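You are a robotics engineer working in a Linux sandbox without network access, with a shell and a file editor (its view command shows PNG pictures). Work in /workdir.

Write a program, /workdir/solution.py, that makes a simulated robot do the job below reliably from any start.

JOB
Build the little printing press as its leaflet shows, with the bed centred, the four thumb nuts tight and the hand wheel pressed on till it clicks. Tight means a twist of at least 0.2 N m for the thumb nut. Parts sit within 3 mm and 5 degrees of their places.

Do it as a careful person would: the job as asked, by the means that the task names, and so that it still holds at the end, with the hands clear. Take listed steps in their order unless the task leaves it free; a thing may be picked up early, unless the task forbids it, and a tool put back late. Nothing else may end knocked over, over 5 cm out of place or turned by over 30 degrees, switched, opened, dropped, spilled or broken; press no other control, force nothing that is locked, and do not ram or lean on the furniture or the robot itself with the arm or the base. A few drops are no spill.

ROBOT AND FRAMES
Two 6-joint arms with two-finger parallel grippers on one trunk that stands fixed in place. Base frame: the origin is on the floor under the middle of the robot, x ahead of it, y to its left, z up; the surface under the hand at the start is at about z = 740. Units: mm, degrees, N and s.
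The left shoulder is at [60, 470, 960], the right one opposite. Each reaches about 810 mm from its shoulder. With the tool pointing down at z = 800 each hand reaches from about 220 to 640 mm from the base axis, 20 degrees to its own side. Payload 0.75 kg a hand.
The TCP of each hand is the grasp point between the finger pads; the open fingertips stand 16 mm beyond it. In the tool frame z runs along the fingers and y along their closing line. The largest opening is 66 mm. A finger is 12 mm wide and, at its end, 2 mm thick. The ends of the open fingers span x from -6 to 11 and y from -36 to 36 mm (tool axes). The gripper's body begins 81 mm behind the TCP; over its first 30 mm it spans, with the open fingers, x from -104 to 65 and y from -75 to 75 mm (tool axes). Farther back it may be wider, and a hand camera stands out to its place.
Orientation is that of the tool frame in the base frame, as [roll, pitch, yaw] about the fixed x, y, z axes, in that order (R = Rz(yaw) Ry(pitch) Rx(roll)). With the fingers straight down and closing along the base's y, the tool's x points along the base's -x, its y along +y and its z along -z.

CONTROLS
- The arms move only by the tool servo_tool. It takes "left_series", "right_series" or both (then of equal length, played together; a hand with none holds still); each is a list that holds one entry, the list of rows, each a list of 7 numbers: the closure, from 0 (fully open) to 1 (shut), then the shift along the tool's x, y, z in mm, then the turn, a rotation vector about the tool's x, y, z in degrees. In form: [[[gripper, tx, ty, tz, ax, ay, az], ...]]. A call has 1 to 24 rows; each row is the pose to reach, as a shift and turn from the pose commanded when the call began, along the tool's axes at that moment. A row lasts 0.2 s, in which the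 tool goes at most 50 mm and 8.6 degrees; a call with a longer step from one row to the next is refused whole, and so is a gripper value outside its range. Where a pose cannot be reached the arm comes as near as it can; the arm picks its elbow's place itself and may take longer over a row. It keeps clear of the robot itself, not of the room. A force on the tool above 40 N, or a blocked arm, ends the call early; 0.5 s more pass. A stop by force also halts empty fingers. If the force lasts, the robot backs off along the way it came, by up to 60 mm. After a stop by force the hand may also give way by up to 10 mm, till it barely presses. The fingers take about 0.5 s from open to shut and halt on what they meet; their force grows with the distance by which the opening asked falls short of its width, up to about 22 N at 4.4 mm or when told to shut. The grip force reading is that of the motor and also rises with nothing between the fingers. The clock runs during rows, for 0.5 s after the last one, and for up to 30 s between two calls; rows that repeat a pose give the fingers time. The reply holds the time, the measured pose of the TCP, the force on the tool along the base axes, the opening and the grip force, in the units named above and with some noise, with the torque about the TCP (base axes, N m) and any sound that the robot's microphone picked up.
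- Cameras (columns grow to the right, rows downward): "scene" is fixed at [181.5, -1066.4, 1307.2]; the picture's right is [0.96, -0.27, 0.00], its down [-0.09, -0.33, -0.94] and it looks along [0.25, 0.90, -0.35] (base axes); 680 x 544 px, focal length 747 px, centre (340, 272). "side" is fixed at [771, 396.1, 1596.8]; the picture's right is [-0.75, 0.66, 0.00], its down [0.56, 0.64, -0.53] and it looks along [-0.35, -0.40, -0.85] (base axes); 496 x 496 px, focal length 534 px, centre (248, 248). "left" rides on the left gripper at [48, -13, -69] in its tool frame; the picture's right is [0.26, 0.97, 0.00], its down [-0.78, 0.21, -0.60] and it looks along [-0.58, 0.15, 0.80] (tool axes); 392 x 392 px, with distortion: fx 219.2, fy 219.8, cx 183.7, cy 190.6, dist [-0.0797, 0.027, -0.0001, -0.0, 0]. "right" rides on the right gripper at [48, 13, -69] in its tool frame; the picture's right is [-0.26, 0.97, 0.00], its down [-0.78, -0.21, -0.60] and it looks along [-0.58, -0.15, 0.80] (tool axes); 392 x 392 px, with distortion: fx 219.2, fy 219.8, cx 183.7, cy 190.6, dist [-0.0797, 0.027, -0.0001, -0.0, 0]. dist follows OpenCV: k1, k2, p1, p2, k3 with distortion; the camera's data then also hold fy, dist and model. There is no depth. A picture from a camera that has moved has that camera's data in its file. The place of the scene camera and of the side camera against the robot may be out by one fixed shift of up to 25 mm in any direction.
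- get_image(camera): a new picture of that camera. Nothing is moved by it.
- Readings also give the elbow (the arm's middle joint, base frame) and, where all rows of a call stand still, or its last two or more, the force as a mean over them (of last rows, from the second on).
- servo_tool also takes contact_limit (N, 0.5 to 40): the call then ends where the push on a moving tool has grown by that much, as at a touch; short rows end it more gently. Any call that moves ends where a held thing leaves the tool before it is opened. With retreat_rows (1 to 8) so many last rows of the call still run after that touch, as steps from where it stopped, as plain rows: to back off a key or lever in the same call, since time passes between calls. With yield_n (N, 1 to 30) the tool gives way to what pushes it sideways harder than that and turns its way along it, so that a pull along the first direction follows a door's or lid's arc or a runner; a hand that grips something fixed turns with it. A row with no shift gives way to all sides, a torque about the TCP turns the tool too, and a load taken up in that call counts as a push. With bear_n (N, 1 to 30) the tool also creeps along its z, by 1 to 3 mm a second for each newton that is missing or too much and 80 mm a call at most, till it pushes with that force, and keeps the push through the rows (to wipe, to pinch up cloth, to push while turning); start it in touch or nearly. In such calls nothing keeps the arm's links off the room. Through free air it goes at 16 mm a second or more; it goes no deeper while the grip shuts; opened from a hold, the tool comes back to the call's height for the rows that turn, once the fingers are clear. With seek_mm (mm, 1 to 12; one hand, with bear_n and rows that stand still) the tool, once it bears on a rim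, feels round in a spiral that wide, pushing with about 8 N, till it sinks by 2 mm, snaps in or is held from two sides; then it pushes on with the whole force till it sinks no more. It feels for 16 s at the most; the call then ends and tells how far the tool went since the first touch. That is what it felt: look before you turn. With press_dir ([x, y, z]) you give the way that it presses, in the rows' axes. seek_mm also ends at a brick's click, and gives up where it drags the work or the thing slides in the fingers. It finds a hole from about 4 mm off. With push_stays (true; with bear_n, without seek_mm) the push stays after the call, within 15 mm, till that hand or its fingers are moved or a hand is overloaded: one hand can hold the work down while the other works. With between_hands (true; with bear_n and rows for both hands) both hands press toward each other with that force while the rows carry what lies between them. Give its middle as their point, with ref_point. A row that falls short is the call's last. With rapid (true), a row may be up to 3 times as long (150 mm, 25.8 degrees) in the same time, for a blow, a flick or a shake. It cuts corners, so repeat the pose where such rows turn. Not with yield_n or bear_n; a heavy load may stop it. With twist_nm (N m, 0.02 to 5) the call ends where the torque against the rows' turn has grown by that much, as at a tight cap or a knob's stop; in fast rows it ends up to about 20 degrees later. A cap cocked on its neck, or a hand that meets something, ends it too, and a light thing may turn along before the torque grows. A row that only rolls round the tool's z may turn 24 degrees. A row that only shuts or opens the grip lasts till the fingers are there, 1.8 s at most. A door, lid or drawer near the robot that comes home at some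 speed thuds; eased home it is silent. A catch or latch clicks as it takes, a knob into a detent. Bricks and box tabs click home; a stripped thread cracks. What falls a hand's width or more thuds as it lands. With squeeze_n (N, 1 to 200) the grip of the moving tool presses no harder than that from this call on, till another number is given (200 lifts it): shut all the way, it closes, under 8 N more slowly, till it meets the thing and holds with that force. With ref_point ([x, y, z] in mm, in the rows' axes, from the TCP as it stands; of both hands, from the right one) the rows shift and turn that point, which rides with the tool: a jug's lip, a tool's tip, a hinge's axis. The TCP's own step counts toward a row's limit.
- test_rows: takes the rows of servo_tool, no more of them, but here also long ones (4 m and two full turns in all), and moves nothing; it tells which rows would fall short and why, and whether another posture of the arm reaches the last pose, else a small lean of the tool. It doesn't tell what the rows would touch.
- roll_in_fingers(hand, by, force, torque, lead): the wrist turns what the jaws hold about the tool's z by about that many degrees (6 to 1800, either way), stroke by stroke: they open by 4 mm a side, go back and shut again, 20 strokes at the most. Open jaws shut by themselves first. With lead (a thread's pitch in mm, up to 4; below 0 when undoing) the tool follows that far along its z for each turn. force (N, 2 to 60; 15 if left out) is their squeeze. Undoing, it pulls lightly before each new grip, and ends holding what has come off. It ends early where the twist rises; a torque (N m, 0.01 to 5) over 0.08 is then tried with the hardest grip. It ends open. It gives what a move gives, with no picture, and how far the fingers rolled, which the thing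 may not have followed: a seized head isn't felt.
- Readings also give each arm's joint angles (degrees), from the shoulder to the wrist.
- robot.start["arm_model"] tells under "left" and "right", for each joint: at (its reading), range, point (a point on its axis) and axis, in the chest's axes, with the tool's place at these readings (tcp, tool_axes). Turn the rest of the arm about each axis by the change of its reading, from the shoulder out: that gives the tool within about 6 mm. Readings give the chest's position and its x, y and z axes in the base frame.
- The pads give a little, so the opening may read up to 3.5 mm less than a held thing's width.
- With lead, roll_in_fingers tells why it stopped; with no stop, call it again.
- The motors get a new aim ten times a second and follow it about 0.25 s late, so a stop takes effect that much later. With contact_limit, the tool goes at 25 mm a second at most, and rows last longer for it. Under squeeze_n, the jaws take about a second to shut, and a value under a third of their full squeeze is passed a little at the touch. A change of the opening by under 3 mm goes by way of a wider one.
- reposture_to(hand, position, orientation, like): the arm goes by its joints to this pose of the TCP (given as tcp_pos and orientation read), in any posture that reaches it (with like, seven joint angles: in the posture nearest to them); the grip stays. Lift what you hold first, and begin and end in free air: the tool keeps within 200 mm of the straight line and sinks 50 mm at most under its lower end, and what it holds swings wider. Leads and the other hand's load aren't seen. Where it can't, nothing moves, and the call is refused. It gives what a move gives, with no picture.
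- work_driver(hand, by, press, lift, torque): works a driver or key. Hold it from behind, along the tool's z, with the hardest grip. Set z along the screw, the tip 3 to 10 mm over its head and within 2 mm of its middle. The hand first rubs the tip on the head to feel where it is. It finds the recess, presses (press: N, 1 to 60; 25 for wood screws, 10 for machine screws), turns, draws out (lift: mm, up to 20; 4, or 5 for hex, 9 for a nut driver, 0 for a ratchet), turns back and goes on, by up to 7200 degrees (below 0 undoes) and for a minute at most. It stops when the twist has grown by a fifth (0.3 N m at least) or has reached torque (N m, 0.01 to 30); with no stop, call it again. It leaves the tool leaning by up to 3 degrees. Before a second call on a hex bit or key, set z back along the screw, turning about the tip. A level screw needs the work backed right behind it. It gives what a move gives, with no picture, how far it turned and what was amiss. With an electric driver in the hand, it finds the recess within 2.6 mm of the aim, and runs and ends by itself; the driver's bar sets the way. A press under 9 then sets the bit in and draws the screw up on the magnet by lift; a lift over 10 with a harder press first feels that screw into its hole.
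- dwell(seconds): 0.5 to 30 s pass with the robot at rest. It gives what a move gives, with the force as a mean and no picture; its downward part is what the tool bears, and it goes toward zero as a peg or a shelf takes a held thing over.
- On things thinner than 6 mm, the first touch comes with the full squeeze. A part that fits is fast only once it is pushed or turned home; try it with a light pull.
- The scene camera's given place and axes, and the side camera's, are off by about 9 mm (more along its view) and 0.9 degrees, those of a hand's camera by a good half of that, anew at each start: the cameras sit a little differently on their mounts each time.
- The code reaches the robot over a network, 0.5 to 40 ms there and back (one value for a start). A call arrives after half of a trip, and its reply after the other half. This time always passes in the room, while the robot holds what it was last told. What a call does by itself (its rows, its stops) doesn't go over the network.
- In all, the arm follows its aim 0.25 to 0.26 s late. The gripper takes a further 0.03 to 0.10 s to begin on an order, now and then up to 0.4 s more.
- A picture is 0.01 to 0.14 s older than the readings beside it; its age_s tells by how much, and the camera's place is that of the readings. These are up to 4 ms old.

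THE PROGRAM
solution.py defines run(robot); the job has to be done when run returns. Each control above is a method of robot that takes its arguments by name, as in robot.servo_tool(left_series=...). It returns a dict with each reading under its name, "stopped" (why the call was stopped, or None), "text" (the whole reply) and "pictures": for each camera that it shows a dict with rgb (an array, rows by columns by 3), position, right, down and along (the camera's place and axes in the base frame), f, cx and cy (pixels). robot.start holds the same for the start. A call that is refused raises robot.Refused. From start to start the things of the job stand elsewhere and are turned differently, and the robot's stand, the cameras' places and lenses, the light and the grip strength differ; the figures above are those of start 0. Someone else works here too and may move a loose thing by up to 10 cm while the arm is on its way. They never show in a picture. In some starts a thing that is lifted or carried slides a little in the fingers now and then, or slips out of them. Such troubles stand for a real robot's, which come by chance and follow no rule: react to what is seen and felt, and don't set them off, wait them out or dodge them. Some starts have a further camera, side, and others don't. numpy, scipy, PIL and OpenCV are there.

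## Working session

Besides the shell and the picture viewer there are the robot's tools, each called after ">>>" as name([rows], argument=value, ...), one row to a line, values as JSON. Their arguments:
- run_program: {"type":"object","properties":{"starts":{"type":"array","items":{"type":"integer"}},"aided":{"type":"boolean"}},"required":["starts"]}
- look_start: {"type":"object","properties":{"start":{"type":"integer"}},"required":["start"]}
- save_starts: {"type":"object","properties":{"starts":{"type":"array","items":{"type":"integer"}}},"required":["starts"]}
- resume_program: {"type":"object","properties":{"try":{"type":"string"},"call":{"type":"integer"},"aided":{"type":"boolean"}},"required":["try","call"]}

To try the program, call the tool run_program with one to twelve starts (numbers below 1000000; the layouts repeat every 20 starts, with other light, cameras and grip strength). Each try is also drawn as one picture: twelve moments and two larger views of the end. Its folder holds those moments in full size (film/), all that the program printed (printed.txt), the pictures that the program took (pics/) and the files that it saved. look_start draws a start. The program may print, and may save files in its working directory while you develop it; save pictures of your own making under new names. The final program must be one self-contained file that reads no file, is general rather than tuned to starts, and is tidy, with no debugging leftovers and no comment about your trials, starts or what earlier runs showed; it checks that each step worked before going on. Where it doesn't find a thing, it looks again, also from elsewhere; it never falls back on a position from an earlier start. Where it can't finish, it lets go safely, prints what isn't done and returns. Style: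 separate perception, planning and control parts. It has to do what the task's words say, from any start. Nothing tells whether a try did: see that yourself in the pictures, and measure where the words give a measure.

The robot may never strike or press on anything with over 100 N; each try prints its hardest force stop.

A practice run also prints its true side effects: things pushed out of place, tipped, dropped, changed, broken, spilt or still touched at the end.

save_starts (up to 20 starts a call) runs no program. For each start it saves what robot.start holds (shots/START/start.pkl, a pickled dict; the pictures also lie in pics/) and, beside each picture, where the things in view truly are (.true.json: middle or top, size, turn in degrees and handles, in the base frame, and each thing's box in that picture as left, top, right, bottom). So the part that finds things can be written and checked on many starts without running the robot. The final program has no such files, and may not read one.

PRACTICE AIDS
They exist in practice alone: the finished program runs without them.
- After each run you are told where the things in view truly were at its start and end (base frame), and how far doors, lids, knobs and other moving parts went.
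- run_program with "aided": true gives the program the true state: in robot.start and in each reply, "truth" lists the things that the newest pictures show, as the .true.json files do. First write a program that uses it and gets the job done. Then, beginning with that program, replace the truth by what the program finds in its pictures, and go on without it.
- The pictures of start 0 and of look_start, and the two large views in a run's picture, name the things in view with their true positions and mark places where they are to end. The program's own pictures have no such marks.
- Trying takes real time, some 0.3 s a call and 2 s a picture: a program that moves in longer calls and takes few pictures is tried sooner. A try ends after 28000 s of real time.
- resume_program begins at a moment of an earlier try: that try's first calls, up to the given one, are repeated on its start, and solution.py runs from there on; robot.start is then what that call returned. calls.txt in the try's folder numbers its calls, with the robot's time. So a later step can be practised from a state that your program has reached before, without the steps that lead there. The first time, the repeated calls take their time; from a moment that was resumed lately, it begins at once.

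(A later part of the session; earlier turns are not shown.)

```bash
cd /workdir && cat src/e_hand.py
```

```text
# ======================================================================================================
# Control: looking, taking and putting
# ======================================================================================================

# Hand poses (x, y, z, yaw, pitch) from which the left camera sees its half of the table; the right mirrors them.
VIEWS = ((340, 110, 930, -15, -5), (450, 110, 930, -20, 0), (545, 150, 905, -8, 5), (550, 260, 915, 0, 0),
         (480, 310, 920, 0, -5), (340, 300, 930, 0, -10))
MORE_VIEWS = ((260, 40, 950, -20, -10), (400, 20, 930, -50, 5), (250, 200, 930, 0, -15), (520, 420, 920, 10, 0),
              (380, 430, 930, 10, -5), (230, 360, 930, 0, -15), (600, 200, 880, -15, 18))
PARK = (230, 380, 980, 0, 10)
SLIP = (4, 0.2, 4, 0.4, 6, 0.4)                 # how a held part may have moved, in the tool's axes
UNGUIDED = ("black roller", "bed", "silver roller")       # nothing leads these to their places
THREAD_PITCH, WRIST_END = 1.25, 165
TIGHT = 0.32                                    # N m as read: the twist asked for, and the wrist's own friction
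PECKS = [(0, 0), (0, 0)] + [(r * np.cos(a), r * np.sin(a)) for r, n in ((1.3, 5), (2.6, 9))
                            for a in np.linspace(0, 2 * np.pi, n, endpoint=False)]


def mirrored(hand, x, y, z, yaw, pitch):
    return pose((x, SIDE[hand] * y, z), downward(SIDE[hand] * yaw, pitch))


def other(hand):
    return HANDS[hand == "left"]


def nearest_hands(place):
    return HANDS if place[1] > 0 else HANDS[::-1]


class Worker:
    """The skills that the leaflet's steps are made of."""

    def __init__(self, robot):
        self.scene = Scene(robot.start)
        self.planner = Planner(self.scene)
        self.rig = Rig(robot, self.scene.linkages)
        self.arms = self.rig.arms
        self.parked = dict.fromkeys(HANDS, False)
        self.asides = {hand: np.zeros(2) for hand in HANDS}     # how far off the studs have been found
        self.manner = None      # of the grasp that was tried last

    @property
    def base(self):
        return self.scene.find("base")[0]

    def load(self, hand):
        return next((thing for thing in self.scene.things if thing.holder == hand), None)

    def look(self, hand, doubted=None):
        doubted, load = dict(doubted or {}), self.load(hand)
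        if load:
            doubted[load] = outer_spreads(load.local, *SLIP)
            self.scene.loosen(load, doubted[load] / 100)
        self.scene.observe(hand, self.rig.robot.get_image(camera=hand)["pictures"][hand], doubted)
        if load:
            load.unseen = 0 if load.fit else load.unseen + 1

    def lose(self, thing):
        """Notes that a thing has fallen, somewhere below where it was."""
        frame = self.scene.frame(thing)
        note("DROPPED", thing, frame[:3, 3])
        self.scene.put(thing, None, pose((*frame[:2, 3], TABLE + STANDING[thing.kind]), frame[:3, :3]), np.eye(6))
        thing.lost = True

    def park(self, hand):
        if not self.parked[hand]:
            self.arms[hand].sweep(self.planner.route(hand, mirrored(hand, *PARK), self.load(hand)), 40)
            self.parked[hand] = True

    def travel(self, hand, target, alone=True, lowest=TABLE):
        if alone:
            self.park(other(hand))
        self.parked[hand] = False
        self.arms[hand].sweep(self.planner.route(hand, target, self.load(hand), lowest))

    def rise(self, hand, height):
        arm = self.arms[hand]
        way = Z if self.load(hand) else exit_way(arm.tool)
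        arm.line(self.planner.within_reach(hand, shifted(arm.tool, way * height)), free=False)

    def survey(self):
        for hand in HANDS:
            for view in VIEWS:
                self.travel(hand, mirrored(hand, *view))
                self.look(hand)
        for kind in self.scene.missing():
            self.search(kind)

    def search(self, kind):
        """Looks till all of a kind are known: where a picture hints at one, where one last was, then everywhere."""
        scene, tours = self.scene, []
        lasts = [scene.frame(thing)[:3, 3] for thing in scene.strayed(kind)]
        views = [(hand, mirrored(hand, *view)) for hand in HANDS for view in MORE_VIEWS + VIEWS]
        if lasts:
            views.sort(key=lambda view: np.linalg.norm(apply(view[1], (-25, 0, 150))[:2] - lasts[0][:2]))
        while views and kind in scene.missing():
            hints = [hint.frame[:3, 3] for hint in sorted(scene.hints, key=lambda hint: -hint.score) if hint.kind == kind]
            scene.sought = kind
            self.peer(*(self.next_lookout(hints + lasts, tours) or views.pop(0)))
            scene.sought = None
        if len(scene.find(kind)) < COUNTS[kind] and len(LIES[kind]) > 1:
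            scene.add(kind).lost = True         # from now on it is looked for in any way of lying

    def next_lookout(self, places, tours):
        """The hand and pose for a look at the first of the places that is not yet seen from all sides, or None.
        tours keeps the places visited so far, each with the looks that are left for it."""
        for place in places:
            if len(tours) < 8 and all(np.linalg.norm((place - old)[:2]) > 30 for old, _ in tours):
                looks = [(hand, tool) for hand in nearest_hands(place) for tool in self.planner.lookouts(hand, place)]
                tours.append((place, looks[:4]))
            for old, looks in tours:
                if looks and np.linalg.norm((place - old)[:2]) <= 30:
                    return looks.pop(0)
        return None

    def peer(self, hand, tool):
        self.arms[hand].closure = 0.0
        try:
            self.travel(hand, tool, lowest=890)
        except Trouble:
            return
        self.look(hand)

    def sight_base(self, hand):
        """Looks at the base, from other places too if it is hidden or has moved; tells whether it has stayed."""
        start, before = self.arms[hand].tool, self.scene.frame(self.base)
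        shifts = [(0, 0, 0), (-30, 90, 20), (-30, -90, 20), (40, 70, 40), (40, -70, 40)]
        for tried, shift in enumerate(shifts + shifts):
            if tried:
                self.travel(hand, shifted(start, shift), lowest=900)
            self.base.lost |= tried == 4
            self.look(hand)
            signs = [thing.fit for thing in self.scene.riders(self.base) if thing.fit and thing.fit.convincing(0.14)]
            if self.base.fit or len(signs) > 1 or any(fit.support > 0.85 and fit.length > 80 for fit in signs):
                return not tried and np.abs(offset(before, self.scene.frame(self.base))).max() < 6
        self.base.lost = True
        raise Trouble("the base is not where it was")

    def miss(self, thing):
        """Notes that a thing does not show where it should; it may have been moved or knocked over."""
        self.scene.hand_over(thing, None)
        thing.lost = True

    def take(self, hand, thing, goals, final=False):
        """Grips a thing by a grasp that suits one of the goals; returns the frame at which it is to be put."""
        arm, scene = self.arms[hand], self.scene
        for _ in range(4):
            plan, expected = self.planner.transfer(hand, thing, goals, final), scene.frame(thing)
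            if plan is None:
                raise Trouble(f"the {hand} hand has no grasp for the {thing}")
            grasp, tool = plan.grasp, plan.turn @ plan.grasp.tool
            arm.closure, self.manner = 0.0, grasp.manner
            way = exit_way(expected @ tool)
            self.travel(hand, shifted(expected @ tool, way * 55))
            self.look(hand)
            if not thing.fit:
                self.miss(thing)
                raise Trouble(f"the {thing} is not where it was")
            change = np.abs(offset(expected, scene.frame(thing)))
            if change[3:].max() > 90:
                raise Trouble(f"the {thing} lies the other way round")
            if change.max() < 8:
                break
        arm.closure = max(1 - (grasp.width + 2 * grasp.room) / OPENING, 0)
        expected = scene.frame(thing)
        arm.line(shifted(expected @ tool, way * 28))
        self.look(hand)
        if thing.lost or np.abs(offset(expected, scene.frame(thing))).max() > 12:
            raise Trouble(f"the {thing} is no longer where it was")
        target, slack = scene.frame(thing) @ tool, min(1.5, grasp.room / 3)
        if arm.settle(shifted(target, way * 26), (slack, slack, 4, 2, 2, 2), TIP) > 2:
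            raise Trouble(f"the fingers do not line up with the {thing}")
        if arm.line(target, 5) or arm.settle(target, (1.5, 1.5, 1.2, 2, 2, 2), TIP, 2) > 3.5:
            raise Trouble(f"the fingers do not get down about the {thing}")
        if arm.grip(0, squeeze_n=200):
            arm.grip(0)
        note("pick", hand, thing, scene.frame(thing)[:3, 3], "tilt", round(np.degrees(np.arccos(-target[2, 2]))), grasp.width, arm.linkage.width, self.rig.reply["clock"])
        if not grasp.width - 5 < arm.linkage.width < grasp.width + (6 if "roller" in thing.kind else 3.5):
            self.miss(thing)
            raise Trouble(f"the fingers did not close on the {thing}")
        local = inverse(arm.tool) @ scene.frame(thing) @ plan.turn
        local[:3, :3] = rot(np.cross(local[:3, :3] @ grasp.tool[:3, 1], Y) / RAD) @ local[:3, :3]
        local[1, 3] = inverse(grasp.tool)[1, 3]
        scene.put(thing, hand, local, outer_spreads(local, 2, 0.3, 1.5, 0.5, 2, 0.5))
        thing.grasp, thing.unseen, arm.held = grasp, 0, min(arm.linkage.width, grasp.width)
        return plan.goal

    def pick(self, hand, thing, goals, final=False):
        goal = self.take(hand, thing, goals, final)
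        self.rise(hand, 35)
        self.look(hand)
        return goal

    def release(self, hand, thing, holder, local, cov):
        """Lets go of a thing that stands at a pose in its new holder, and draws the hand up."""
        self.arms[hand].grip(thing.grasp.width + 2 * HOLDS[thing.kind].ease)
        self.scene.put(thing, holder, local, cov)
        self.rise(hand, 40)

    def set_down(self, hand, thing, frame):
        """Stands the held thing on the table."""
        arm, scene = self.arms[hand], self.scene
        self.travel(hand, shifted(frame, Z * 35) @ inverse(thing.local))
        self.look(hand)
        arm.line(shifted(frame, Z * 8) @ inverse(thing.local))
        arm.settle(shifted(frame, Z * 6) @ inverse(thing.local), (6, 6, 2, 2, 2, 6), thing.local[:3, 3], 2)
        arm.line(shifted(frame, Z * -1.5) @ inverse(thing.local), 3, free=False, contact_limit=16)
        frame = pose((*scene.frame(thing)[:2, 3], frame[2, 3]), frame[:3, :3])
        self.release(hand, thing, None, frame, outer_spreads(frame, 3, 3, 0.2, 0.2, 0.2, 3))
        self.look(hand)
        if not thing.fit:
            self.miss(thing)
            self.search(thing.kind)

    def shift(self, thing, hands, wish, avoid=()):
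        """Moves a loose thing to a free place near the wished-for one, and stands it upright there. One that cannot be
        righted in one go is stood on its end, or else moved as it lies. Tells whether any of this could be done."""
        planner, ups = self.planner, (self.scene.frame(thing) @ symmetries(thing.kind))[:, 2, :3]
        lies = [AXES] + [lie for lie in [max(LIES[thing.kind], key=lambda lie: (ups @ lie[2]).max())] if lie is not AXES]
        if thing.kind not in ROUND and np.abs(ups[:, 1]).max() < 0.7 and len(lies) > 1:
            lies.insert(1, rot(ON_END))
        for (stage, lie), hand in itertools.product(enumerate(lies), hands):
            for frames in planner.free_places(hand, thing, lie, wish, avoid):
                if stage and planner.transfer(hand, thing, frames):
                    goals = planner.free_places(hand, thing, lies[stage - 1], frames[0][:2, 3], avoid)[0]
                    frames = [frame for frame in frames if planner.transfer(hand, thing, goals, frame=frame)]
                elif stage:
                    continue
                if frames and planner.transfer(hand, thing, frames):
                    self.set_down(hand, thing, self.pick(hand, thing, frames))
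                    return True
        return False

    def aim(self, thing, seat, height, aside=(0, 0)):
        """The tool's pose that brings the held thing to a height on its way into its seat."""
        return self.scene.frame(self.base) @ shifted(seat.local, seat.way @ (*aside, height)) @ inverse(thing.local)

    def astray(self, thing, seat):
        """A thing's shift and turn from its seat, in the axes of its way in."""
        frame = inverse(self.scene.frame(self.base)) @ self.scene.frame(thing)
        return np.r_[(frame[:3, 3] - seat.local[:3, 3]) @ seat.way, rotvec(frame @ inverse(seat.local)) @ seat.way]

    def approach(self, hand, thing, seat):
        """Brings the held thing to the start of its way in, with the base in sight."""
        for attempt in range(3):
            self.travel(hand, shifted(self.aim(thing, seat, seat.entry + 12), Z * seat.drop))
            if attempt == 2 or self.sight_base(hand):
                break
        self.arms[hand].line(self.aim(thing, seat, seat.entry + 12))
        self.look(hand)

    def hover(self, hand, thing, seat, aside):
        """Lines the held thing up just short of its first touch."""
        arm, along = self.arms[hand], self.scene.frame(self.base)[:3, :3] @ seat.way[:, 2]
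        foot = apply(thing.local, seat.way[:, 2] @ seat.local[:3, :3] * -min(STANDING[thing.kind], 20))
        arm.line(self.aim(thing, seat, seat.entry + 6, aside), 3)
        arm.settle(self.aim(thing, seat, seat.entry + 3.5, aside), (*(0.5 + np.abs(along)), 1, 1, 0.7), foot)

    def insert(self, hand, thing, seat, height):
        """Feels for the way in, and slides the thing along it to a height short of its seat."""
        self.approach(hand, thing, seat)
        on_studs = thing.kind in ("saddle", "spacer", "clamp", "nut")
        for peck in PECKS:
            if thing.unseen > 1:
                raise Trouble(f"the {thing} has shifted in the fingers")
            middle = self.asides[hand] * on_studs
            aside = middle + np.multiply(peck, thing.kind not in UNGUIDED)
            self.hover(hand, thing, seat, aside)
            note("peck", thing, np.round(aside, 1), self.astray(thing, seat))
            if self.slide(hand, thing, seat, height, aside, middle) or self.rig.snapped:
                self.asides[hand] += on_studs * 0.4 * (self.astray(thing, seat)[:2].clip(-1.5, 1.5) - self.asides[hand])
                return
            self.arms[hand].line(self.aim(thing, seat, seat.entry + 14, aside), 5, free=False)
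            if not self.sight_base(hand):
                self.approach(hand, thing, seat)
        raise Trouble(f"the {thing} does not go in")

    def slide(self, hand, thing, seat, height, aside, middle):
        """Slides the thing in, easing it past the ledge where a stud's thread ends; false if it does not go in."""
        arm, lag, catches = self.arms[hand], None, 0
        ledge = THREAD_END + STANDING[thing.kind] - seat.local[2, 3]
        goal = seat.entry - 1.5
        while catches < 7:
            stopped = arm.line(self.aim(thing, seat, goal - (lag or 0), aside), 4, free=False)
            *astray, level = self.astray(thing, seat)[:3]
            note("   slide", round(goal, 1), lag and round(lag, 1), self.astray(thing, seat), self.rig.reply[hand + "_force"])
            caught = lag is not None and level > goal + 2.2
            if level < height + (3.5 if caught else 0.3):
                return thing.kind not in UNGUIDED or np.abs(astray).max() < 1.8
            if stopped == "out of reach":
                raise Trouble(f"the {hand} arm cannot bring the {thing} to its place")
            if caught and level > seat.entry - 4.5:
                return False
            if caught:
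                catches += 1
                aside = middle + np.array(PECKS[catches]) * 0.7 - 0.4 * (astray - middle)
                arm.line(self.aim(thing, seat, level + 7, aside), 3, free=False)
                goal = level - 4.5
                continue
            lag = np.clip((lag or 0) + level - goal, -1, 3.5)
            aside = aside - 0.6 * np.array(astray) if thing.kind in UNGUIDED else (aside + astray) / 2 if level < ledge - 2.5 else aside
            stride = 4.5 if level > seat.entry - 4.5 else 20
            goal = max(min(height - 1, level - 4), level - stride, min(ledge, level) - 4.5 if level > ledge - 2 else -np.inf)
        return False

    def around(self, hand, nut, height, aside=0.0):
        """The tool's pose, upright and rolled as it is, with the fingers about a nut or that much above it."""
        axes = self.arms[hand].tool[:3, :3]
        axes = rot(np.cross(axes[:, 2], -Z) / RAD) @ axes
        return pose(self.scene.frame(nut)[:3, 3] + Z * (height + HOLDS["nut"].tip) - axes @ (aside, 0, TIP[2]), axes)

    def regrip(self, hand, nut, twist, aside):
        """Opens the fingers, rolls the wrist back, and takes a nut on its stud anew."""
        arm = self.arms[hand]
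        arm.grip(42)
        arm.anchor()
        arm.roll(twist)
        self.look(hand)
        target = self.around(hand, nut, -1.2, aside)
        if arm.tool[2, 3] > target[2, 3] + 4:
            arm.line(target, 6)
        arm.settle(target, (1.2, 1.2, 1.4, 1.5, 1.5, 20), TIP, 3)
        arm.grip(0, squeeze_n=200)
        if not 21 < arm.linkage.width < 29:
            if not nut.fit and arm.linkage.width < 12:
                self.lose(nut)
            raise Trouble("the fingers did not close on the nut")

    def stroke(self, hand, nut, seat):
        """Turns a nut as far as the wrist goes, slowly where its seat may be near; tells whether it met resistance."""
        arm = self.arms[hand]
        start = arm.twist
        clear = start + (self.astray(nut, seat)[2] - 3.6) / THREAD_PITCH * 360
        stopped = clear > start + 30 and arm.roll(min(clear, WRIST_END), twist_nm=0.2)
        while not stopped and arm.twist < WRIST_END - 8:
            stopped = arm.roll(min(arm.twist + 180, WRIST_END), 8, twist_nm=0.11)
        nut.local = shifted(nut.local, Z * (start - arm.twist) / 360 * THREAD_PITCH)
        self.scene.loosen(nut, spreads(0, 0, 0.5, 0, 0, 0))
        self.scene.loosen(self.base, spreads(0.5, 0.5, 0, 0, 0, 0.3) * (16 if stopped else 1))
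        note("   stroke", round(start), round(arm.twist), self.astray(nut, seat)[:3], self.rig.reply[hand + "_moment"][2], arm.linkage.width, (stopped or "")[:60])
        if arm.linkage.width < 21:
            raise Trouble("the fingers slid off the nut")
        return bool(stopped)

    def wring(self, hand):
        """Turns a seated nut on by a few degrees at a time; returns the greatest twist that it took."""
        arm, twists = self.arms[hand], []
        for twist in arm.twist + np.arange(3, 22, 3):
            arm.roll(twist, 1.5)
            twists.append(self.rig.reply[hand + "_moment"][2])
            if twists[-1] > TIGHT + 0.08:
                break
        note("   wring", twists, self.rig.reply.get("heard"))
        arm.roll(arm.twist)
        self.scene.loosen(self.base, spreads(2, 2, 0, 0, 0, 1.5))
        return max(twists)

    def screw_down(self, hand, nut, seat):
        """Runs a nut down its stud stroke by stroke, and tightens it."""
        arm, seated, tries = self.arms[hand], False, 0
        if np.linalg.norm(apply(arm.tool, TIP) - self.scene.frame(nut)[:3, 3]) > 50:
            place = self.scene.frame(nut)[:3, 3]
            self.travel(hand, pose(place + Z * 60, downward(heading(place - arm.linkage.shoulder) / 2)))
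            self.sight_base(hand)
        for _ in range(18):
            self.regrip(hand, nut, -30 if seated else -WRIST_END, 2.5 if seated else 1)
            if not seated:
                seated = self.stroke(hand, nut, seat)
                continue
            twist, tries = self.wring(hand), tries + 1
            if twist > TIGHT - 0.02 * (tries - 1):
                arm.grip(42)
                self.rise(hand, 40)
                self.look(hand)
                note("tight", twist, self.astray(nut, seat), self.rig.reply["clock"])
                if self.astray(nut, seat)[2] > 4.5:
                    raise Trouble("a nut binds before it is down")
                return
            seated = twist > 0.2
        raise Trouble("a nut does not get tight")

    def press_on(self, hand, wheel, seat):
        """Presses the wheel on, harder and harder till it clicks, and then draws the roller back to its middle."""
        arm, outward = self.arms[hand], self.scene.frame(self.base)[:3, :3] @ seat.way[:, 2]
        for force in (3, 5, 7, 8.5, 10, 12):
            if self.rig.snapped or self.astray(wheel, seat)[2] < -7:
                break
            self.rig.play({arm: [arm.straining(-outward * force, wheel.local[:3, 3])] * 3})
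            note("   press", force, self.astray(wheel, seat), self.rig.reply[hand + "_force"], self.rig.reply.get("heard"))
        self.rig.play({arm: [arm.straining(outward * 0, wheel.local[:3, 3])]})
        self.scene.loosen(self.base, spreads(2, 2, 0, 0, 0, 1.5))
        for _ in range(4):
            self.look(hand)
            level = self.astray(wheel, seat)[2]
            note("   pressed", self.astray(wheel, seat), self.rig.snapped)
            if not self.rig.snapped or abs(level) < 1:
                return
            arm.line(shifted(arm.tool, outward * -level.clip(-3, 3)), free=False)
```

```bash
cd /workdir && cat src/c_plan.py src/d_arm.py
```

```text
# ======================================================================================================
# Planning
# ======================================================================================================

SIDE = {"left": 1, "right": -1}
STRETCH = 596.0                         # the wrist's greatest useful distance from its shoulder
PALM = [cuboid((-28, -75, -135), (28, 75, -81)), cuboid((-104, -25, -135), (0, 25, -81)),
        cuboid((-45, -45, -250), (45, 45, -135))]
CAMERA = cuboid((-21, -21, -24), (21, 21, 1))
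PLATFORM = Shape("black", 10).box((-100, -600, TABLE), (148, 600, 868))       # the robot's own stand

# How a kind is held: the room at each side of it on taking and on leaving it, and the fingertips' height in it.
Hold = collections.namedtuple("Hold", "room ease tip")
HOLDS = {"saddle": Hold(8, 5, 1), "spacer": Hold(8, 5, 11), "clamp": Hold(8, 5, 1.5), "rest": Hold(8, 5, 5),
         "nut": Hold(7, 5, -2.5), "bed": Hold(4, 1.7, -2.6), "wheel": Hold(6, 5, -4),
         "black roller": Hold(5, 4, -3.5), "silver roller": Hold(5, 3.5, -2.5)}

# A grasp is a pose of the tool in a part's frame; those of one manner are much alike. A plan adds by which of its
# symmetries the part is taken, and the frame at which it is put down.
Grasp = collections.namedtuple("Grasp", "cost tool width room manner")
Plan = collections.namedtuple("Plan", "cost grasp turn goal")


@functools.cache
def grasps(kind, final):
    """The grasps of a kind, the cheapest first. Final ones suit its seat; the others take it however it lies."""
    steepest = 0 if final and kind == "nut" else 24 if final and kind in BLOCKS else 56
    pitches = [pitch for pitch in (*range(0, 57, 8), -10, -20, -32, -42) if abs(pitch) <= steepest and (pitch > -25 or not final)]
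    yaws = (-90,) if final and kind == "wheel" else (90, -90) if kind in ("silver roller", "wheel") else (90,)
    rolls = (0,) if final else (0, 90, -90, 180) if kind in BLOCKS else (0, 180) if kind == "nut" else (0,)
    result = []
    for roll, yaw, pitch in itertools.product(rolls, yaws, pitches):
        corners, axes = SHAPES[kind].solids[0].corners @ rot(Y * roll), downward(yaw, pitch)
        low, high = corners.min(0), corners.max(0)
        if kind in BLOCKS:
            shifts = (-13, 18) if roll % 180 and kind != "rest" else (0,) if final else (0, -20, 20)
        else:
            shifts = (0, -8, 8, -14, 14) if "roller" in kind else (0,) if kind != "bed" else (-5,) if final else (0, -30, 30)
        for shift, room in itertools.product(shifts, (HOLDS[kind].room, 3)):
            height = (high[2] - 13 if roll and kind in BLOCKS else HOLDS[kind].tip) + 4 * abs(np.sin(pitch * RAD))
            tip = TIP * (kind != "nut" or pitch != 0, 1, 1)
            tool = pose(axes=rot(Y * roll)) @ pose(((low[0] + high[0]) / 2, shift, height) - axes @ tip, axes)
            cost = abs(pitch) / 16 + abs(shift) / 15 + 9 * (room == 3)
            result.append(Grasp(cost, tool, round(high[0] - low[0]), room, (kind, final, roll, round(pitch / 17))))
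    return sorted(result, key=lambda grasp: grasp.cost)


def exit_way(tool):
    """The way by which open fingers leave a part: upward, but never along their closing line."""
    return unit(Z - tool[2, 1] * tool[:3, 1])


class Planner:
    """Finds reachable, collision-free poses and routes in the scene as it is believed to be."""

    def __init__(self, scene):
        self.scene = scene
        self.berth = 0.0        # how much farther than drawn the hands are to keep from the robot's own stand
        self.failures = collections.Counter()       # how often each grasp has been tried in vain in this step

    def obstacles(self, *besides):
        """Each standing thing's body, the way into its frame, and points on it."""
        result = [(PLATFORM.body, pose(-self.berth * (X + Z)), PLATFORM.skeleton + self.berth * (X + Z))]
        for thing in self.scene.things:
            if thing not in besides and thing.holder not in HANDS:
                frame = self.scene.frame(thing)
                result.append((thing.shape.body, inverse(frame), apply(frame, thing.shape.skeleton)))
        return result

    def gripper(self, hand, width, load=None):
        extra = [Solid(apply(load.local, solid.corners)) for solid in load.shape.solids] if load else []
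        return Body(finger_solids(width) + PALM + [Solid(apply(self.scene.mounts[hand], CAMERA.corners))] + extra)

    @staticmethod
    def gap(body, tool, obstacles):
        """The least distance between a body that rides with the tool and the obstacles, and its lowest point."""
        corners, way, least = apply(tool, body.corners), inverse(tool), 30.0
        low, high = corners.min(0) - least, corners.max(0) + least
        for solid, into, points in obstacles:
            points = points[(points > low).all(1) & (points < high).all(1)]
            if len(points):
                least = min(least, body.distance(apply(way, points)), solid.distance(apply(into, corners)))
        return least, corners[:, 2].min()

    def posture(self, hand, tool, spare=5):
        """Joint readings for a pose of the tool, with the wrist unflipped and so many degrees to spare, or None."""
        linkage = self.scene.linkages[hand]
        if linkage.stretch(tool) > STRETCH + 6:
            return None
        bearing = heading(apply(tool, linkage.wrist) - linkage.shoulder)
        yaw = wrapped(heading(np.cross(tool[:3, 1], Z)) - bearing)
        for roll in (0, 75, -75):
            angles = linkage.solve(tool, [-SIDE[hand] * bearing, 25, 85, roll, 50, SIDE[hand] * yaw])
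            if angles is not None:
                angles = wrapped(angles)
                inside = np.abs(angles - linkage.limits.mean(1)) < np.ptp(linkage.limits, axis=1) / 2 - spare
                if inside.all() and abs(angles[3]) < 130 - 2 * spare and angles[4] > 5 + 2 * spare:
                    return angles
        return None

    def strain(self, hand, tools):
        """A quick guess at how awkward each of these poses is for the arm."""
        linkage = self.scene.linkages[hand]
        stretch = np.linalg.norm(tools[:, :3] @ (*linkage.wrist, 1) - linkage.shoulder, axis=1)
        outward = unit((tools[:, :3, 3] - linkage.shoulder) * (1, 1, 0))
        twist = wrapped(heading(np.cross(tools[:, :3, 1], Z).T) - heading(outward.T))
        lean = np.linalg.norm(tools[:, :2, 2], axis=1) + np.abs(np.cross(tools[:, :3, 2], outward)[:, 2])
        cost = ((stretch - 545).clip(0) / 28) ** 2 + (twist / 90) ** 2 + lean + 4 * tools[:, 2, 1] ** 2
        return np.where((200 < stretch) & (stretch < STRETCH) & (tools[:, 2, 2] < -0.5), cost, np.inf)

    def reaches(self, hand, kind, frame):
        """Whether a hand can hold a kind of part at this frame from straight above."""
        return np.isfinite(self.strain(hand, frame @ symmetries(kind) @ grasps(kind, True)[0].tool).min())

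    def best_frame(self, hand, frames, grasp, room, obstacles, floor, bound):
        """The least cost below bound of holding a part at one of these frames by a grasp, and that frame's index."""
        tools, best = frames @ grasp.tool, (bound, None)
        strains = self.strain(hand, tools)
        for i in np.argsort(strains)[:60 if self.failures else 12]:
            if strains[i] >= best[0]:
                break
            body, cost = self.gripper(hand, grasp.width + 2 * room), 0
            for rise in (0, 15, 35, 60, 85):
                gap, low = self.gap(body, shifted(tools[i], exit_way(tools[i]) * rise), obstacles)
                cost = max(cost, strains[i] + (max(11 - gap, 0) / 3) ** 2) if gap > 0 and low > floor else np.inf
                if cost >= best[0]:
                    break
            ends = tools[i], self.within_reach(hand, shifted(tools[i], exit_way(tools[i]) * 55))
            if cost < best[0] and all(self.posture(hand, tool) is not None for tool in ends):
                best = cost, i
        return best

    def transfer(self, hand, thing, goals, final=False, frame=None):
        """The best plan for taking a thing from where it is (or from the frame) to one of the goals, or None."""
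        frame = self.scene.frame(thing) if frame is None else frame
        obstacles, turns = self.obstacles(thing), symmetries(thing.kind)
        best = Plan(40 + 6 * self.failures.total(), None, None, None)
        goals = np.concatenate([goal @ turns for goal in goals])
        floor = max(TABLE + 1.5, (frame[2, 3] - 14) * (thing.kind in ROUND and self.scene.on_stand(frame)))
        for grasp in grasps(thing.kind, final):
            if grasp.cost > best.cost:
                break
            grasp = grasp._replace(cost=grasp.cost + 3 * max(self.failures[grasp.manner] - 1, 0))
            bound = best.cost - grasp.cost - self.strain(hand, goals @ grasp.tool).min()
            taking, i = self.best_frame(hand, frame @ turns, grasp, grasp.room, obstacles, floor, bound)
            if i is not None:
                bound = best.cost - grasp.cost - taking
                leaving, j = self.best_frame(hand, goals, grasp, HOLDS[thing.kind].ease, obstacles, TABLE + 1.5, bound)
                if j is not None:
                    best = Plan(grasp.cost + taking + leaving, grasp, turns[i], goals[j])
        return None if best.grasp is None else best

    def within_reach(self, hand, tool):
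        """The pose, drawn toward the shoulder if it is too far from it."""
        linkage = self.scene.linkages[hand]
        inward = unit((linkage.shoulder - apply(tool, linkage.wrist)) * (1, 1, 0))
        while linkage.stretch(tool) > STRETCH and tool[2, 3] < 1200:
            tool = shifted(tool, 3 * inward)
        return tool

    def route(self, hand, target, load=None, lowest=TABLE):
        """Joint-space waypoints that go up, across as low as is safe, and down to the target."""
        linkage, obstacles = self.scene.linkages[hand], self.obstacles()
        body, ends = self.gripper(hand, linkage.width, load), (self.scene.frame(hand), self.within_reach(hand, target))
        goal = self.posture(hand, ends[1], 1.5)
        if goal is None:
            raise Trouble(f"the {hand} arm cannot reach {target[:3, 3].round()}")
        margin = 20 if np.linalg.norm(ends[0][:2, 3] - ends[1][:2, 3]) > 30 else 8
        for level in np.arange(max(lowest, min(end[2, 3] for end in ends)), 1060, 12):
            lifted = [self.within_reach(hand, shifted(end, Z * max(level - end[2, 3], 0))) for end in ends]
            knots = [linkage.solve(tool, near) for tool, near in zip(lifted, (linkage.angles, goal))]
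            if knots[0] is None or knots[1] is None:
                continue
            count = int(np.abs(knots[1] - knots[0]).max() / 2.5) + 2
            checks = (self.gap(body, linkage.true_tool(angles), obstacles) for angles in np.linspace(*knots, count))
            if all(gap > margin and low > TABLE + margin + 5 for gap, low in checks):
                return self.leg(linkage, ends[0], lifted[0], linkage.angles)[1:] + self.leg(linkage, lifted[1], ends[1], goal)
        raise Trouble(f"the {hand} arm has no free way to {target[:3, 3].round()}")

    @staticmethod
    def leg(linkage, start, end, near):
        count = int(np.linalg.norm(end[:3, 3] - start[:3, 3]) / 30) + 2
        knots = [linkage.solve(pose(place, start[:3, :3]), near) for place in np.linspace(start[:3, 3], end[:3, 3], count)]
        return [knot for knot in knots if knot is not None]

    def lookouts(self, hand, place):
        """Poses of the empty hand from which its camera sees a place from near, and from several sides."""
        body, obstacles = self.gripper(hand, OPENING), self.obstacles()
        for turn in (0, 55, -55):
            axes = downward(heading(place - self.scene.linkages[hand].shoulder) + turn)
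            tools = (self.within_reach(hand, pose((*(place + 25 * axes[:, 0])[:2], TABLE + height), axes))
                     for height in range(115, 200, 12))
            tool = next((tool for tool in tools if self.gap(body, tool, obstacles)[0] > 22), None)
            if tool is not None and np.linalg.norm((tool[:3, 3] - place)[:2]) < 170 and self.posture(hand, tool) is not None:
                yield tool

    def free_places(self, hand, thing, lie, wish, avoid=()):
        """Places on bare table with room for a thing and the fingers, the most wished-for first. Each is a list of
        frames, for the turns in which the thing fits there."""
        def cells(points):
            return ((points[..., :2] + 600) / 2).astype(np.int32).clip(0, 799)

        stands = [stand + cuboid((-45, -70, 0), (45, 70, 1)).corners for stand in self.scene.stands]
        bare = np.ones((800, 800), np.uint8)
        for points in [points for _, _, points in self.obstacles(thing)] + stands + list(avoid):
            cv2.fillConvexPoly(bare, cv2.convexHull(cells(points)[:, ::-1].copy()), 0)
        room = 2 * cv2.distanceTransform(bare, cv2.DIST_L2, 5)
        turns = [rot(Z * yaw) @ lie for yaw in range(0, 360, 20)]
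        prints = np.array([thing.shape.skeleton[::3] @ axes.T for axes in turns])
        options = []
        for x, y in itertools.product(range(245, 560, 15), range(-320, 441, 15)):
            place = np.array([x, y, TABLE + resting_height(thing.kind, lie)])
            if 260 < np.linalg.norm((place - self.scene.linkages[hand].shoulder)[:2]) < 530:
                rooms = room[tuple(cells(place + prints).T)].min(0)
                if rooms.max() > 22:
                    cost = np.linalg.norm(place[:2] - wish) + 5 * max(60 - np.median(rooms), 0)
                    frames = [pose(place, axes) for axes, free in zip(turns, rooms) if free > max(22, min(rooms.max() - 8, 40))]
                    options.append((cost, place, frames))
        chosen = []
        for _, place, frames in sorted(options, key=lambda option: option[0]):
            if len(chosen) < 3 and all(np.linalg.norm(place - others[0][:3, 3]) > 60 for others in chosen):
                chosen.append(frames)
        return chosen

    def in_the_way(self, frames, shape, margin, *besides):
        """The loose things that a shape would come near as it passes through these frames, as seen from above."""
        outlines = (apply(frame, shape.solids[0].corners)[:, :2] for frame in frames)
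        shadows = Body([Solid([(x, y, z) for x, y in outline for z in (0, 2 * TABLE)]) for outline in outlines])
        return [thing for thing in self.scene.things if thing not in besides and thing.holder is None
                and shadows.distance(apply(self.scene.frame(thing), thing.shape.skeleton)) < margin]


# ======================================================================================================
# Control: the arms
# ======================================================================================================

class Rig:
    """Both arms: it plays their commands as rows, and every reply updates both."""

    def __init__(self, robot, linkages):
        self.robot, self.reply = robot, robot.start
        self.arms = {hand: Arm(self, linkages[hand]) for hand in HANDS}
        self.snapped = False        # by ear: a snap fit has taken, and has not popped off since
        self.hemmed = False         # a move has fallen short, to keep clear of the robot's body

    def call(self, control, **arguments):
        try:
            self.reply = getattr(self.robot, control)(**arguments)
        except self.robot.Refused as refusal:
            raise Trouble(f"a call was refused: {refusal}") from refusal
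        for arm in self.arms.values():
            arm.linkage.read(self.reply)
        for sound in re.findall("snap|click|pop", str(self.reply.get("heard"))):
            self.snapped = sound != "pop"
        return self.reply

    def play(self, commands, **options):
        """Plays each given arm's commanded joint angles, all in step; returns why they stopped, if they did."""
        arms = list(commands)
        steps, i = list(np.stack([[arm.command, *commands[arm]] for arm in arms], 1)), 1
        while i < len(steps):
            if max(arm.span(a, b) for arm, a, b in zip(arms, steps[i - 1], steps[i])) > 46:
                steps.insert(i, (steps[i - 1] + steps[i]) / 2)
            else:
                i += 1
        for first in range(1, len(steps), 24):
            batch = np.array(steps[first:first + 24])
            stopped = self.send({arm: (arm.rows(batch[:, i]), batch[-1, i]) for i, arm in enumerate(arms)}, **options)
            if stopped:
                return stopped
        return None

    def send(self, moves, **options):
        """Sends each given arm's rows, which end at the commanded joint angles given with them."""
        reply = self.call("servo_tool", **options, **{arm.hand + "_series": [rows] for arm, (rows, _) in moves.items()})
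        self.hemmed |= "meet the robot's body" in reply["text"]
        for arm, (_, command) in moves.items():
            arm.command = command
            if "commanded pose is now" in reply["text"] or arm.hand + " hand out of reach" in reply["text"]:
                arm.command, arm.sense = arm.angles, np.zeros(6)
        if any(arm.held and (arm.linkage.width < arm.held - 6 or "left the tool" in reply["text"]) for arm in moves):
            raise Trouble("a part slipped out of the fingers")
        return reply["stopped"] or ("out of reach" if "hand out of reach" in reply["text"] else None)


class Arm:
    """Moves a soft arm in joint space, leading each joint by the play that its friction leaves."""

    SAG = np.array([0, -0.45, 0, 0, 0, 0])                       # a command lies this far off its joint's reading,
    PLAY = np.array([0.2, 0.82, 0.33, 0.18, 0.18, 0.15])         # leads it by this much either way,
    DRIFT = np.array([0.06, 0.2, 0.33, 0.26, 0.23, 0.21])        # and by some more or less as the posture changes
    JERK = np.array([0.04, 0.1, 0.08, 0.05, 0.04, 0.04])
    STIFFNESS = np.array([1.05, 4, 4, 0.17, 0.65, 0.14])         # N m for a degree

    def __init__(self, rig, linkage):
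        self.rig, self.linkage, self.hand = rig, linkage, linkage.hand
        self.command, self.doubt = self.angles, self.DRIFT ** 2  # the robot does not tell what it was commanded
        self.sense = np.zeros(6)
        self.closure, self.held = 0.0, None                      # held is the width of what the fingers carry

    @property
    def angles(self):
        return self.linkage.angles

    @property
    def tool(self):
        return self.linkage.true_tool(self.angles)

    def span(self, start, end):
        """The length of a move between two postures, with turns counted as lengths."""
        change = offset(self.linkage.links(start)[0], self.linkage.links(end)[0])
        return max(np.linalg.norm(change[:3]), 5.5 * np.linalg.norm(change[3:]))

    def rows(self, commands):
        origin = self.linkage.links(self.command)[0]
        return [[self.closure, *offset(origin, self.linkage.links(command)[0]).tolist()] for command in commands]

    def reach(self, target, near=None):
        angles = self.linkage.solve(target, self.angles if near is None else near)
        if angles is None:
            raise Trouble(f"the {self.hand} arm cannot reach {target[:3, 3].round()}")
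        return angles

    def lead(self, path):
        """The commands that draw the joints through these readings; a joint is not reversed for a trifle."""
        here, command, commands = self.angles, self.command, []
        for goal in path:
            moving = np.abs(goal - here) > np.where((goal - here) * self.sense < 0, 1.5 * self.JERK, 0.025)
            self.sense = np.where(moving, np.sign(goal - here), self.sense)
            command = np.where(moving, goal + self.SAG + self.sense * self.PLAY, command)
            here = np.where(moving, goal, here)
            commands.append(command)
        return commands

    def anchor(self):
        """Corrects the record of the command while nothing pushes, as the joints cannot be far from it then."""
        leeway = self.PLAY + 2.5 * self.DRIFT
        self.command = self.command.clip(self.angles + self.SAG - leeway, self.angles + self.SAG + leeway)

    def follow(self, path, free=True, **options):
        """Goes through these readings. In free air, what the joints fall short by corrects the record of the command."""
        if free:
            self.anchor()
        before, commands = self.angles, self.lead(path)
        moved = (np.array(commands) != self.command).any(0)
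        stopped = self.rig.play({self: commands}, **options)
        self.doubt = self.doubt + self.DRIFT ** 2 * min(np.linalg.norm(self.angles - before) / 60 + 0.06, 1)
        if free and not stopped:
            stuck = np.abs(self.angles - before) < 0.05
            short = self.command - self.angles - self.SAG - self.sense * self.PLAY + stuck * self.sense * self.JERK
            gain = moved * self.doubt / (self.doubt + 0.15 ** 2)
            self.command = self.command - gain * short.clip(-0.8, 0.8)
            self.doubt = self.doubt * (1 - gain)
        return stopped

    def sweep(self, waypoints, speed=30.0):
        """Goes through joint-space waypoints, easing in and out."""
        knots = np.array([self.angles, *waypoints])
        marks = np.cumsum([0] + [self.span(a, b) + 1e-6 for a, b in zip(knots, knots[1:])])
        count = int(marks[-1] / speed) + 3
        pace = np.minimum(np.arange(1, count + 1), np.arange(count, 0, -1)).clip(None, 2.5) ** 1.5
        stations = np.cumsum(pace) / pace.sum() * marks[-1]
        stopped = self.follow(np.array([np.interp(stations, marks, joint) for joint in knots.T]).T)
        if stopped:
            raise Trouble(f"the {self.hand} arm was stopped on its way: {stopped}")

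    def through(self, targets):
        path = [self.angles]
        for target in targets:
            path.append(self.reach(target, path[-1]))
        return path[1:]

    def line(self, target, step=10.0, free=True, **options):
        """Goes straight to a pose of the true tool."""
        start, count = self.tool, int(self.span(self.angles, self.reach(target)) / step) + 1
        poses = [nudged(start, share * offset(start, target)) for share in np.linspace(0, 1, count + 1)[1:]]
        return self.follow(self.through(poses), free, **options)

    def effect(self, point):
        """The shift of a point of the tool and its turn, in base axes, for a degree of each joint."""
        effect = self.linkage.jacobian(self.angles)
        effect[:3] += np.cross(effect[3:].T, self.tool[:3, :3] @ point).T * RAD
        return effect

    def straining(self, force, point):
        """The command that makes a point of the tool push with a force (base axes) where it is."""
        twists = force @ self.effect(point)[:3] / RAD / 1000 / self.STIFFNESS
        self.sense = np.sign(twists) * (np.abs(twists) > self.JERK)
        return self.angles + self.SAG + self.sense * self.PLAY + twists

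    def settle(self, target, slack, point=(0, 0, 0), tries=4):
        """Trims the joints that help most till a point of the tool is within slack (base axes) of its aim."""
        weights = 1 / np.array(slack, float)
        for attempt in range(tries + 1):
            tool = self.tool
            miss = weights * np.r_[apply(target, point) - apply(tool, point), rotvec(target @ inverse(tool))]
            if np.abs(miss).max() < 1 or attempt == tries:
                return np.abs(miss).max()
            effect = self.effect(point) * weights[:, None]
            choices = []
            for used in list(itertools.product((0, 1), repeat=6))[1:]:
                step = np.linalg.lstsq(effect * used, miss, rcond=1e-9)[0]
                risk = self.JERK * used * np.where(step * self.sense > 0, 1, 2)
                choices.append((((miss - effect @ step) ** 2).sum() + ((effect * risk) ** 2).sum(), tuple(step)))
            self.follow([self.angles + min(choices)[1]])

    @property
    def twist(self):
        """How far the wrist is rolled about the tool's z: clockwise, as seen from behind the hand."""
        return -SIDE[self.hand] * self.angles[5]

    def roll(self, twist, step=22.0, **options):
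        """Rolls the wrist alone."""
        command = np.r_[self.command[:5], -SIDE[self.hand] * twist]
        turn = twist + SIDE[self.hand] * self.command[5]
        turns = np.linspace(0, turn, int(abs(turn) / step) + 2)[1:]
        self.sense[5] = np.sign(command[5] - self.command[5])
        return self.rig.send({self: ([[self.closure, 0, 0, 0, 0, 0, float(turn)] for turn in turns], command)}, **options)

    def grip(self, width, **options):
        self.closure, self.held = float(np.clip(1 - width / OPENING, 0, 1)), None
        return self.rig.play({self: [self.command]}, **options)
```

```bash
cd /workdir && cat src/y_rec.py t1.py t2.py dv.py ix.py tm.py; ls; ls runs 2>/dev/null | tail -15
```

```text
# ---- development only
import pickle, time, sys, os
np.set_printoptions(suppress=True, linewidth=200, precision=1)
NOTES = []
def note(*a):
    NOTES.append(" ".join(map(str, a)))
    if a[0] in ("TROUBLE", "DROPPED"): print(NOTES[-1][:90])
CAP = 2300
class Recorder:
    def __init__(self, robot, calls=0):
        self.robot, self.start, self.Refused, self.log = robot, robot.start, robot.Refused, [("start", {}, robot.start)]
        self.calls = calls
    def __getattr__(self, name):
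        def call(**kw):
            r = getattr(self.robot, name)(**kw)
            self.calls += 1
            self.log.append((name, kw, r))
            if r.get("clock", 0) > CAP: raise RuntimeError("time cap")
            return r
        return call
    def save(self):
        pickle.dump(self.log, open("log.pkl", "wb"))
Scene.sought = None
Worker.manner, Planner.failures = None, collections.Counter()
Thing.unseen, Thing.faith, Planner.berth, Rig.hemmed = 0, None, 0.0, False
class OldFit:
    def __new__(cls, *a): return Fit(*(a + (0,))[:8])
class OldGrasp:
    def __new__(cls, *a): return Grasp(*(a + (0,))[:5])
def freeze(x):
    import io
    class P(pickle.Pickler):
        def persistent_id(self, o):
            if isinstance(o, Recorder): return "robot"
            if isinstance(o, Shape): return "shape:" + [k for k, s in SHAPES.items() if s is o][0]
            if isinstance(o, type) and globals().get(o.__name__) is o and o.__module__ == Shape.__module__: return "class:" + o.__name__
            if isinstance(o, dict) and "stopped" in o: return "reply"
    f = io.BytesIO(); P(f, 2).dump(x); return f.getvalue()
def thaw(data, robot=None):
    x = _thaw(data, robot); S = x[0] if isinstance(x, tuple) else x.scene
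    if not hasattr(S, "hints"): S.hints, S.stands = [], []
    S.hints = [h for h in S.hints if len(h) == 4]
    return x
def _thaw(data, robot=None):
    import io
    class U(pickle.Unpickler):
        def persistent_load(self, k):
            if k == "robot": return robot
            if k == "class:Fit": return OldFit
            if k == "class:Grasp": return OldGrasp
            if k == "reply": return robot and robot.start
            return (SHAPES if k[0] == "s" else globals())[k[6:]]
    return U(io.BytesIO(data)).load()
_observe = Scene.observe
LOOKS = []
def observe(self, hand, picture, doubted=None):
    LOOKS.append((REC.calls, hand, picture, freeze((self, doubted))))
    return _observe(self, hand, picture, doubted)
Scene.observe = observe
def mark(b, name):
    note(f"== {name} call {REC.calls} clock {b.rig.reply.get('clock')} real {time.time() - T0:.0f}")
    open(f"state{REC.calls}.pkl", "wb").write(freeze(b))
def session(robot, work, resume=None):
    global REC, T0
    T0 = time.time()
    REC = Recorder(robot, resume[1] if resume else 0)
    b = thaw(open(f"/workdir/runs/{resume[0]}/state{resume[1]}.pkl", "rb").read(), REC) if resume else Builder(REC)
    if not hasattr(b.rig, "snapped"): b.rig.snapped = False
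    try:
        work(b)
    except Exception:
        import traceback; print(traceback.format_exc()[-700:])
    open("notes.txt", "w").write("\n".join(NOTES) + "\n")
    print("clock", b.rig.reply.get("clock"), "real", round(time.time() - T0))
    for i in range(0, len(LOOKS), 45): pickle.dump(LOOKS[i:i + 45], open(f"looks{i:04d}.pkl", "wb"))
    REC.log = [(n, k, {a: v for a, v in r.items() if a != "pictures"}) if n != "start" else (n, k, r) for n, k, r in REC.log]
    REC.save()
def work(b):
    try:
        b.persist(b.survey); mark(b, "survey")
        b.persist(b.draw_base); mark(b, "base")
        for step in range(len(LEAFLET)):
            b.persist(b.mount, step); mark(b, f"{step} {LEAFLET[step].kind}")
        print("BUILT")
    except Trouble as t:
        print("GAVE UP", t)
    b.persist(b.withdraw)
def run(robot):
    session(robot, work)
ARMED = {}
RNG = None
_follow = Arm.follow
def follow(self, path, free=True, **o):
    if ARMED and self.held and sys._getframe(1).f_code.co_name == ARMED["in"]:
        path = list(path)
        k = max(1, int(len(path) * ARMED["share"])); ARMED.clear()
        path = path[:k + 2]
        if len(path) > 14:
            _follow(self, path[:-10], free, **o); path = path[-10:]
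        rows0 = self.rows
        def rows(commands):
            r = rows0(commands)
            for row in r[-2:]: row[0] = 0.0
            return r
        self.rows, self.held = rows, None
        try: _follow(self, path, free, **o)
        finally: del self.rows
        self.closure = 0.0
        raise Trouble("let go on purpose")
    return _follow(self, path, free, **o)
Arm.follow = follow
DUE = set()
_take = Worker.take
def take(self, hand, thing, goals, final=False):
    goal = _take(self, hand, thing, goals, final)
    if final and DUE and thing.holder == hand and sys._getframe(1).f_code.co_name == "pick":
        DUE.clear(); u = RNG.random()
        ARMED.update({"in": "line", "share": 1} if u < 0.35 else {"in": "sweep", "share": RNG.uniform(0.1, 0.6) if u < 0.85 else RNG.uniform(0.6, 0.9)})
        note("ARMED", thing, dict(ARMED))
    return goal
Worker.take = take
def note(*a):
    NOTES.append(" ".join(map(str, a)))
    if a[0] == "DROPPED": print("D", a[1], a[2].round().astype(int), end="; ")
def work(b):
    global RNG
    RNG = np.random.default_rng(int(abs(np.sum(b.rig.reply["left_tcp_pos"]) * 10 + np.sum(b.rig.reply["right_tcp_pos"]) * 1000)))
    first = RNG.choice(FIRSTS)
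    print("from", first)
    try:
        b.persist(b.survey); mark(b, "survey")
        b.persist(b.draw_base); mark(b, "base")
        for step in range(len(LEAFLET)):
            if step in (12, 13, 14): continue
            if step >= first and (step not in (0, 1, 3, 4, 5, 6, 9, 10) or RNG.random() < 0.6): DUE.add(step)
            b.persist(b.mount, step); mark(b, f"{step} {LEAFLET[step].kind}")
        print("BUILT")
    except Trouble as t:
        print("GAVE UP", step, t)
    b.persist(b.withdraw)
FIRSTS = (0, 0, 0, 3, 3, 5, 5, 7, 9, 9)
CAP = 2300
def run(robot):
    session(robot, work)
import sys,pickle,json,glob,time
import numpy as np
exec(open('/workdir/lib.py').read()+open('/workdir/src/y_rec.py').read().split('_observe =')[0],globals())
import mont
np.set_printoptions(suppress=True,linewidth=220,precision=1)
KIND={'press base':'base','black saddle block':'saddle','white spacer block':'spacer','red clamp block':'clamp','bed rest':'rest','press bed':'bed','thumb nut':'nut','black roller':'black roller','silver roller':'silver roller'}
def truths(T):
    out=[]
    for t in T:
        k=KIND.get(t['name'])
        if not k: continue
        c=np.array(t['centre'],float);yaw=t['yaw']+(90 if k=='rest' else 0)
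        if k=='base': c[2]-=61
        elif abs(c[2]-740-STANDING[k])<1.1: c[2]=740+STANDING[k]
        if k=='silver roller': c+=rot(Z*yaw)@[0,-20.5,0]
        out.append((k,pose(c,rot(Z*yaw))))
    return out
def draw(S,view,hand,fx=2,plain=False):
    im=cv2.resize(np.ascontiguousarray(mont.up(view.rgb)[::-1,::-1]),None,fx=fx,fy=fx,interpolation=cv2.INTER_CUBIC)
    def dots(P,col):
        if not plain:
            for p in view.pixels(P): cv2.circle(im,tuple((((p+.5)*fx-.5)*8).astype(int)),7 if fx>1.4 else 4,col,-1,16,3)
    P=apply(inverse(S.mount(hand)),finger_outline(S.linkages[hand].width)[:,:3]);dots(P[view.shows(P)],(255,255,0))
    for t in S.things:
        seen=inverse(S.camera(hand))@S.frame(t);rows,_=S.visibility(view,t.shape,S.screens(hand,S.present(t)))(seen)
        dots(apply(seen,rows[:,:3]),(0,0,255) if t.lost else (0,255,0) if t.fit else (255,0,255))
    return np.ascontiguousarray(im[::-1,::-1])
def compare(S,T,show=True):
    TT=truths(T);A=[];B=[];nm=[];Yw=[]
    for t in S.things:
        c=[M for k,M in TT if k==t.kind]
        if c:
            F=S.frame(t);M=min(c,key=lambda M:np.linalg.norm(M[:3,3]-F[:3,3]));A.append(F[:3,3]);B.append(M[:3,3]);nm.append(t.kind+'?'*int(t.lost));Yw.append(0 if t.kind=='nut' else wrapped(heading(F[:3,0])-heading(M[:3,0]),180))
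    A,B=np.array(A),np.array(B);d=A-B;m=np.median(d,0)
    ok=np.linalg.norm(d-m,axis=1)<15;Rr=Rotation.align_vectors(A[ok]-A[ok].mean(0),B[ok]-B[ok].mean(0))[0];e=A-A[ok].mean(0)-Rr.apply(B-B[ok].mean(0));ya=Rr.as_rotvec(degrees=True)[2]
    miss=[k for k in COUNTS for i in range(COUNTS[k]-len(S.find(k)))]
    if show: print('shift',m.round(1),'rms %.1f'%np.sqrt(np.median((e**2).sum(1))),'bad',[(n,x.round(1).tolist(),round(float(y-ya),1)) for n,x,y in zip(nm,e,Yw) if np.linalg.norm(x)>2.5 or abs(y-ya)>2.5 or '?' in n],'missing',miss)
def folder(run): return sorted(glob.glob('/workdir/runs/'+run+('' if run.endswith('/') else '*')))[0]
def log(run): return pickle.load(open(folder(run)+'/log.pkl','rb'))
def state(run,n): return thaw(open(folder(run)+f'/state{n}.pkl','rb').read())
TT={h:[] for h in HANDS}
def looks(run):
    K=[k for f in sorted(glob.glob(folder(run)+'/looks*.pkl')) for k in pickle.load(open(f,'rb'))]
    for h in HANDS: TT[h]=[]
    for n,h,p,data in K[:12]:
        S,d=_thaw(data)
        if hasattr(S,'table_tones'): break
        l=S.linkages[h];l.angles=l.solve(camera_pose(p)@inverse(S.mounts[h]),l.angles,true=False);v=View(p);v.classify(S.bare_table(v,h,0,S.present()),TT[h])
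    return K
thaw0=thaw
def thaw(data,robot=None):
    x=thaw0(data,robot);S=x[0] if isinstance(x,tuple) else x.scene
    if not hasattr(S,'table_tones'): S.table_tones={h:list(TT[h]) for h in HANDS}
    return x
def replay(entry):
    n,h,p,data=entry;S,d=thaw(data);S.sought=S.sought or os.environ.get("SEEK");v=S.observe(h,p,d);return S,v,h
def fits(S): return ' '.join(f'{t.kind[:6]}{"" if t.holder is None else "*"}:{t.fit.support:.2f}/{t.fit.likeness:.2f}' if t.fit else t.kind[:6]+'?' for t in S.things if t.fit or t.lost)
"""ix.py START t0 t1: looks between two clock times"""
from dv import *
s=sys.argv[1];s='*_start'+s+'/' if s.isdigit() else s
K=looks(s);L=log(s);c=np.maximum.accumulate([r.get('clock',0) or 0 for n,k,r in L])
print(' '.join(f'{i}{k[1][0]}@{c[k[0]]:.0f}' for i,k in enumerate(K) if float(sys.argv[2])<=c[k[0]]<=float(sys.argv[3])))
"""tm.py "start:index ..." cols fx [plain]: looks from several runs"""
from dv import *
ims=[];lab=[];cur=None
for x in sys.argv[1].split():
    s,i=x.split(':')
    if s!=cur: K=looks('*_start'+s+'/' if s.isdigit() else s);cur=s
    S,v,h=replay(K[int(i)]);ims.append(draw(S,v,h,float(sys.argv[3]),len(sys.argv)>4));lab.append(x[-9:]);print(x,fits(S))
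mont.mont(ims,int(sys.argv[2]),labels=lab)
__pycache__
back.py
boxcal.py
bundle.py
dv.py
e_.py
ed.py
errm.py
ex_lib.py
fing.pkl
fing.py
fit0.py
fit1.py
fj.py
fj2.py
fj3.py
fs.py
g0.py
ix.py
lag.py
lag2.py
leaf.py
lib.py
lk.py
mk.sh
mock.py
mont.py
moves.pkl
p1.py
pics
plot.py
rc.py
rcs.py
rd.py
reg.py
runs
shots
show.py
solution.py
src
src_025
src_026
src_027
src_028
src_029
src_v1
st1.py
st2.py
start0
stats.py
stiff.py
t1.py
t2.py
t_settle.py
t_survey.py
tb.py
tc.py
tcl.py
te.py
tf.py
tj.py
tl.py
tm.py
tp.py
tq.py
tq2.py
tri.py
ts.py
ts2.py
tv.py
v
wheel.py
z.py
z2.py
z3.py
z4.py
z5.py
028_start123
028_start124
028_start125
029_start126
029_start127
029_start128
029_start129
029_start130
029_start131
029_start132
029_start133
029_start134
029_start135
029_start136
029_start137
```

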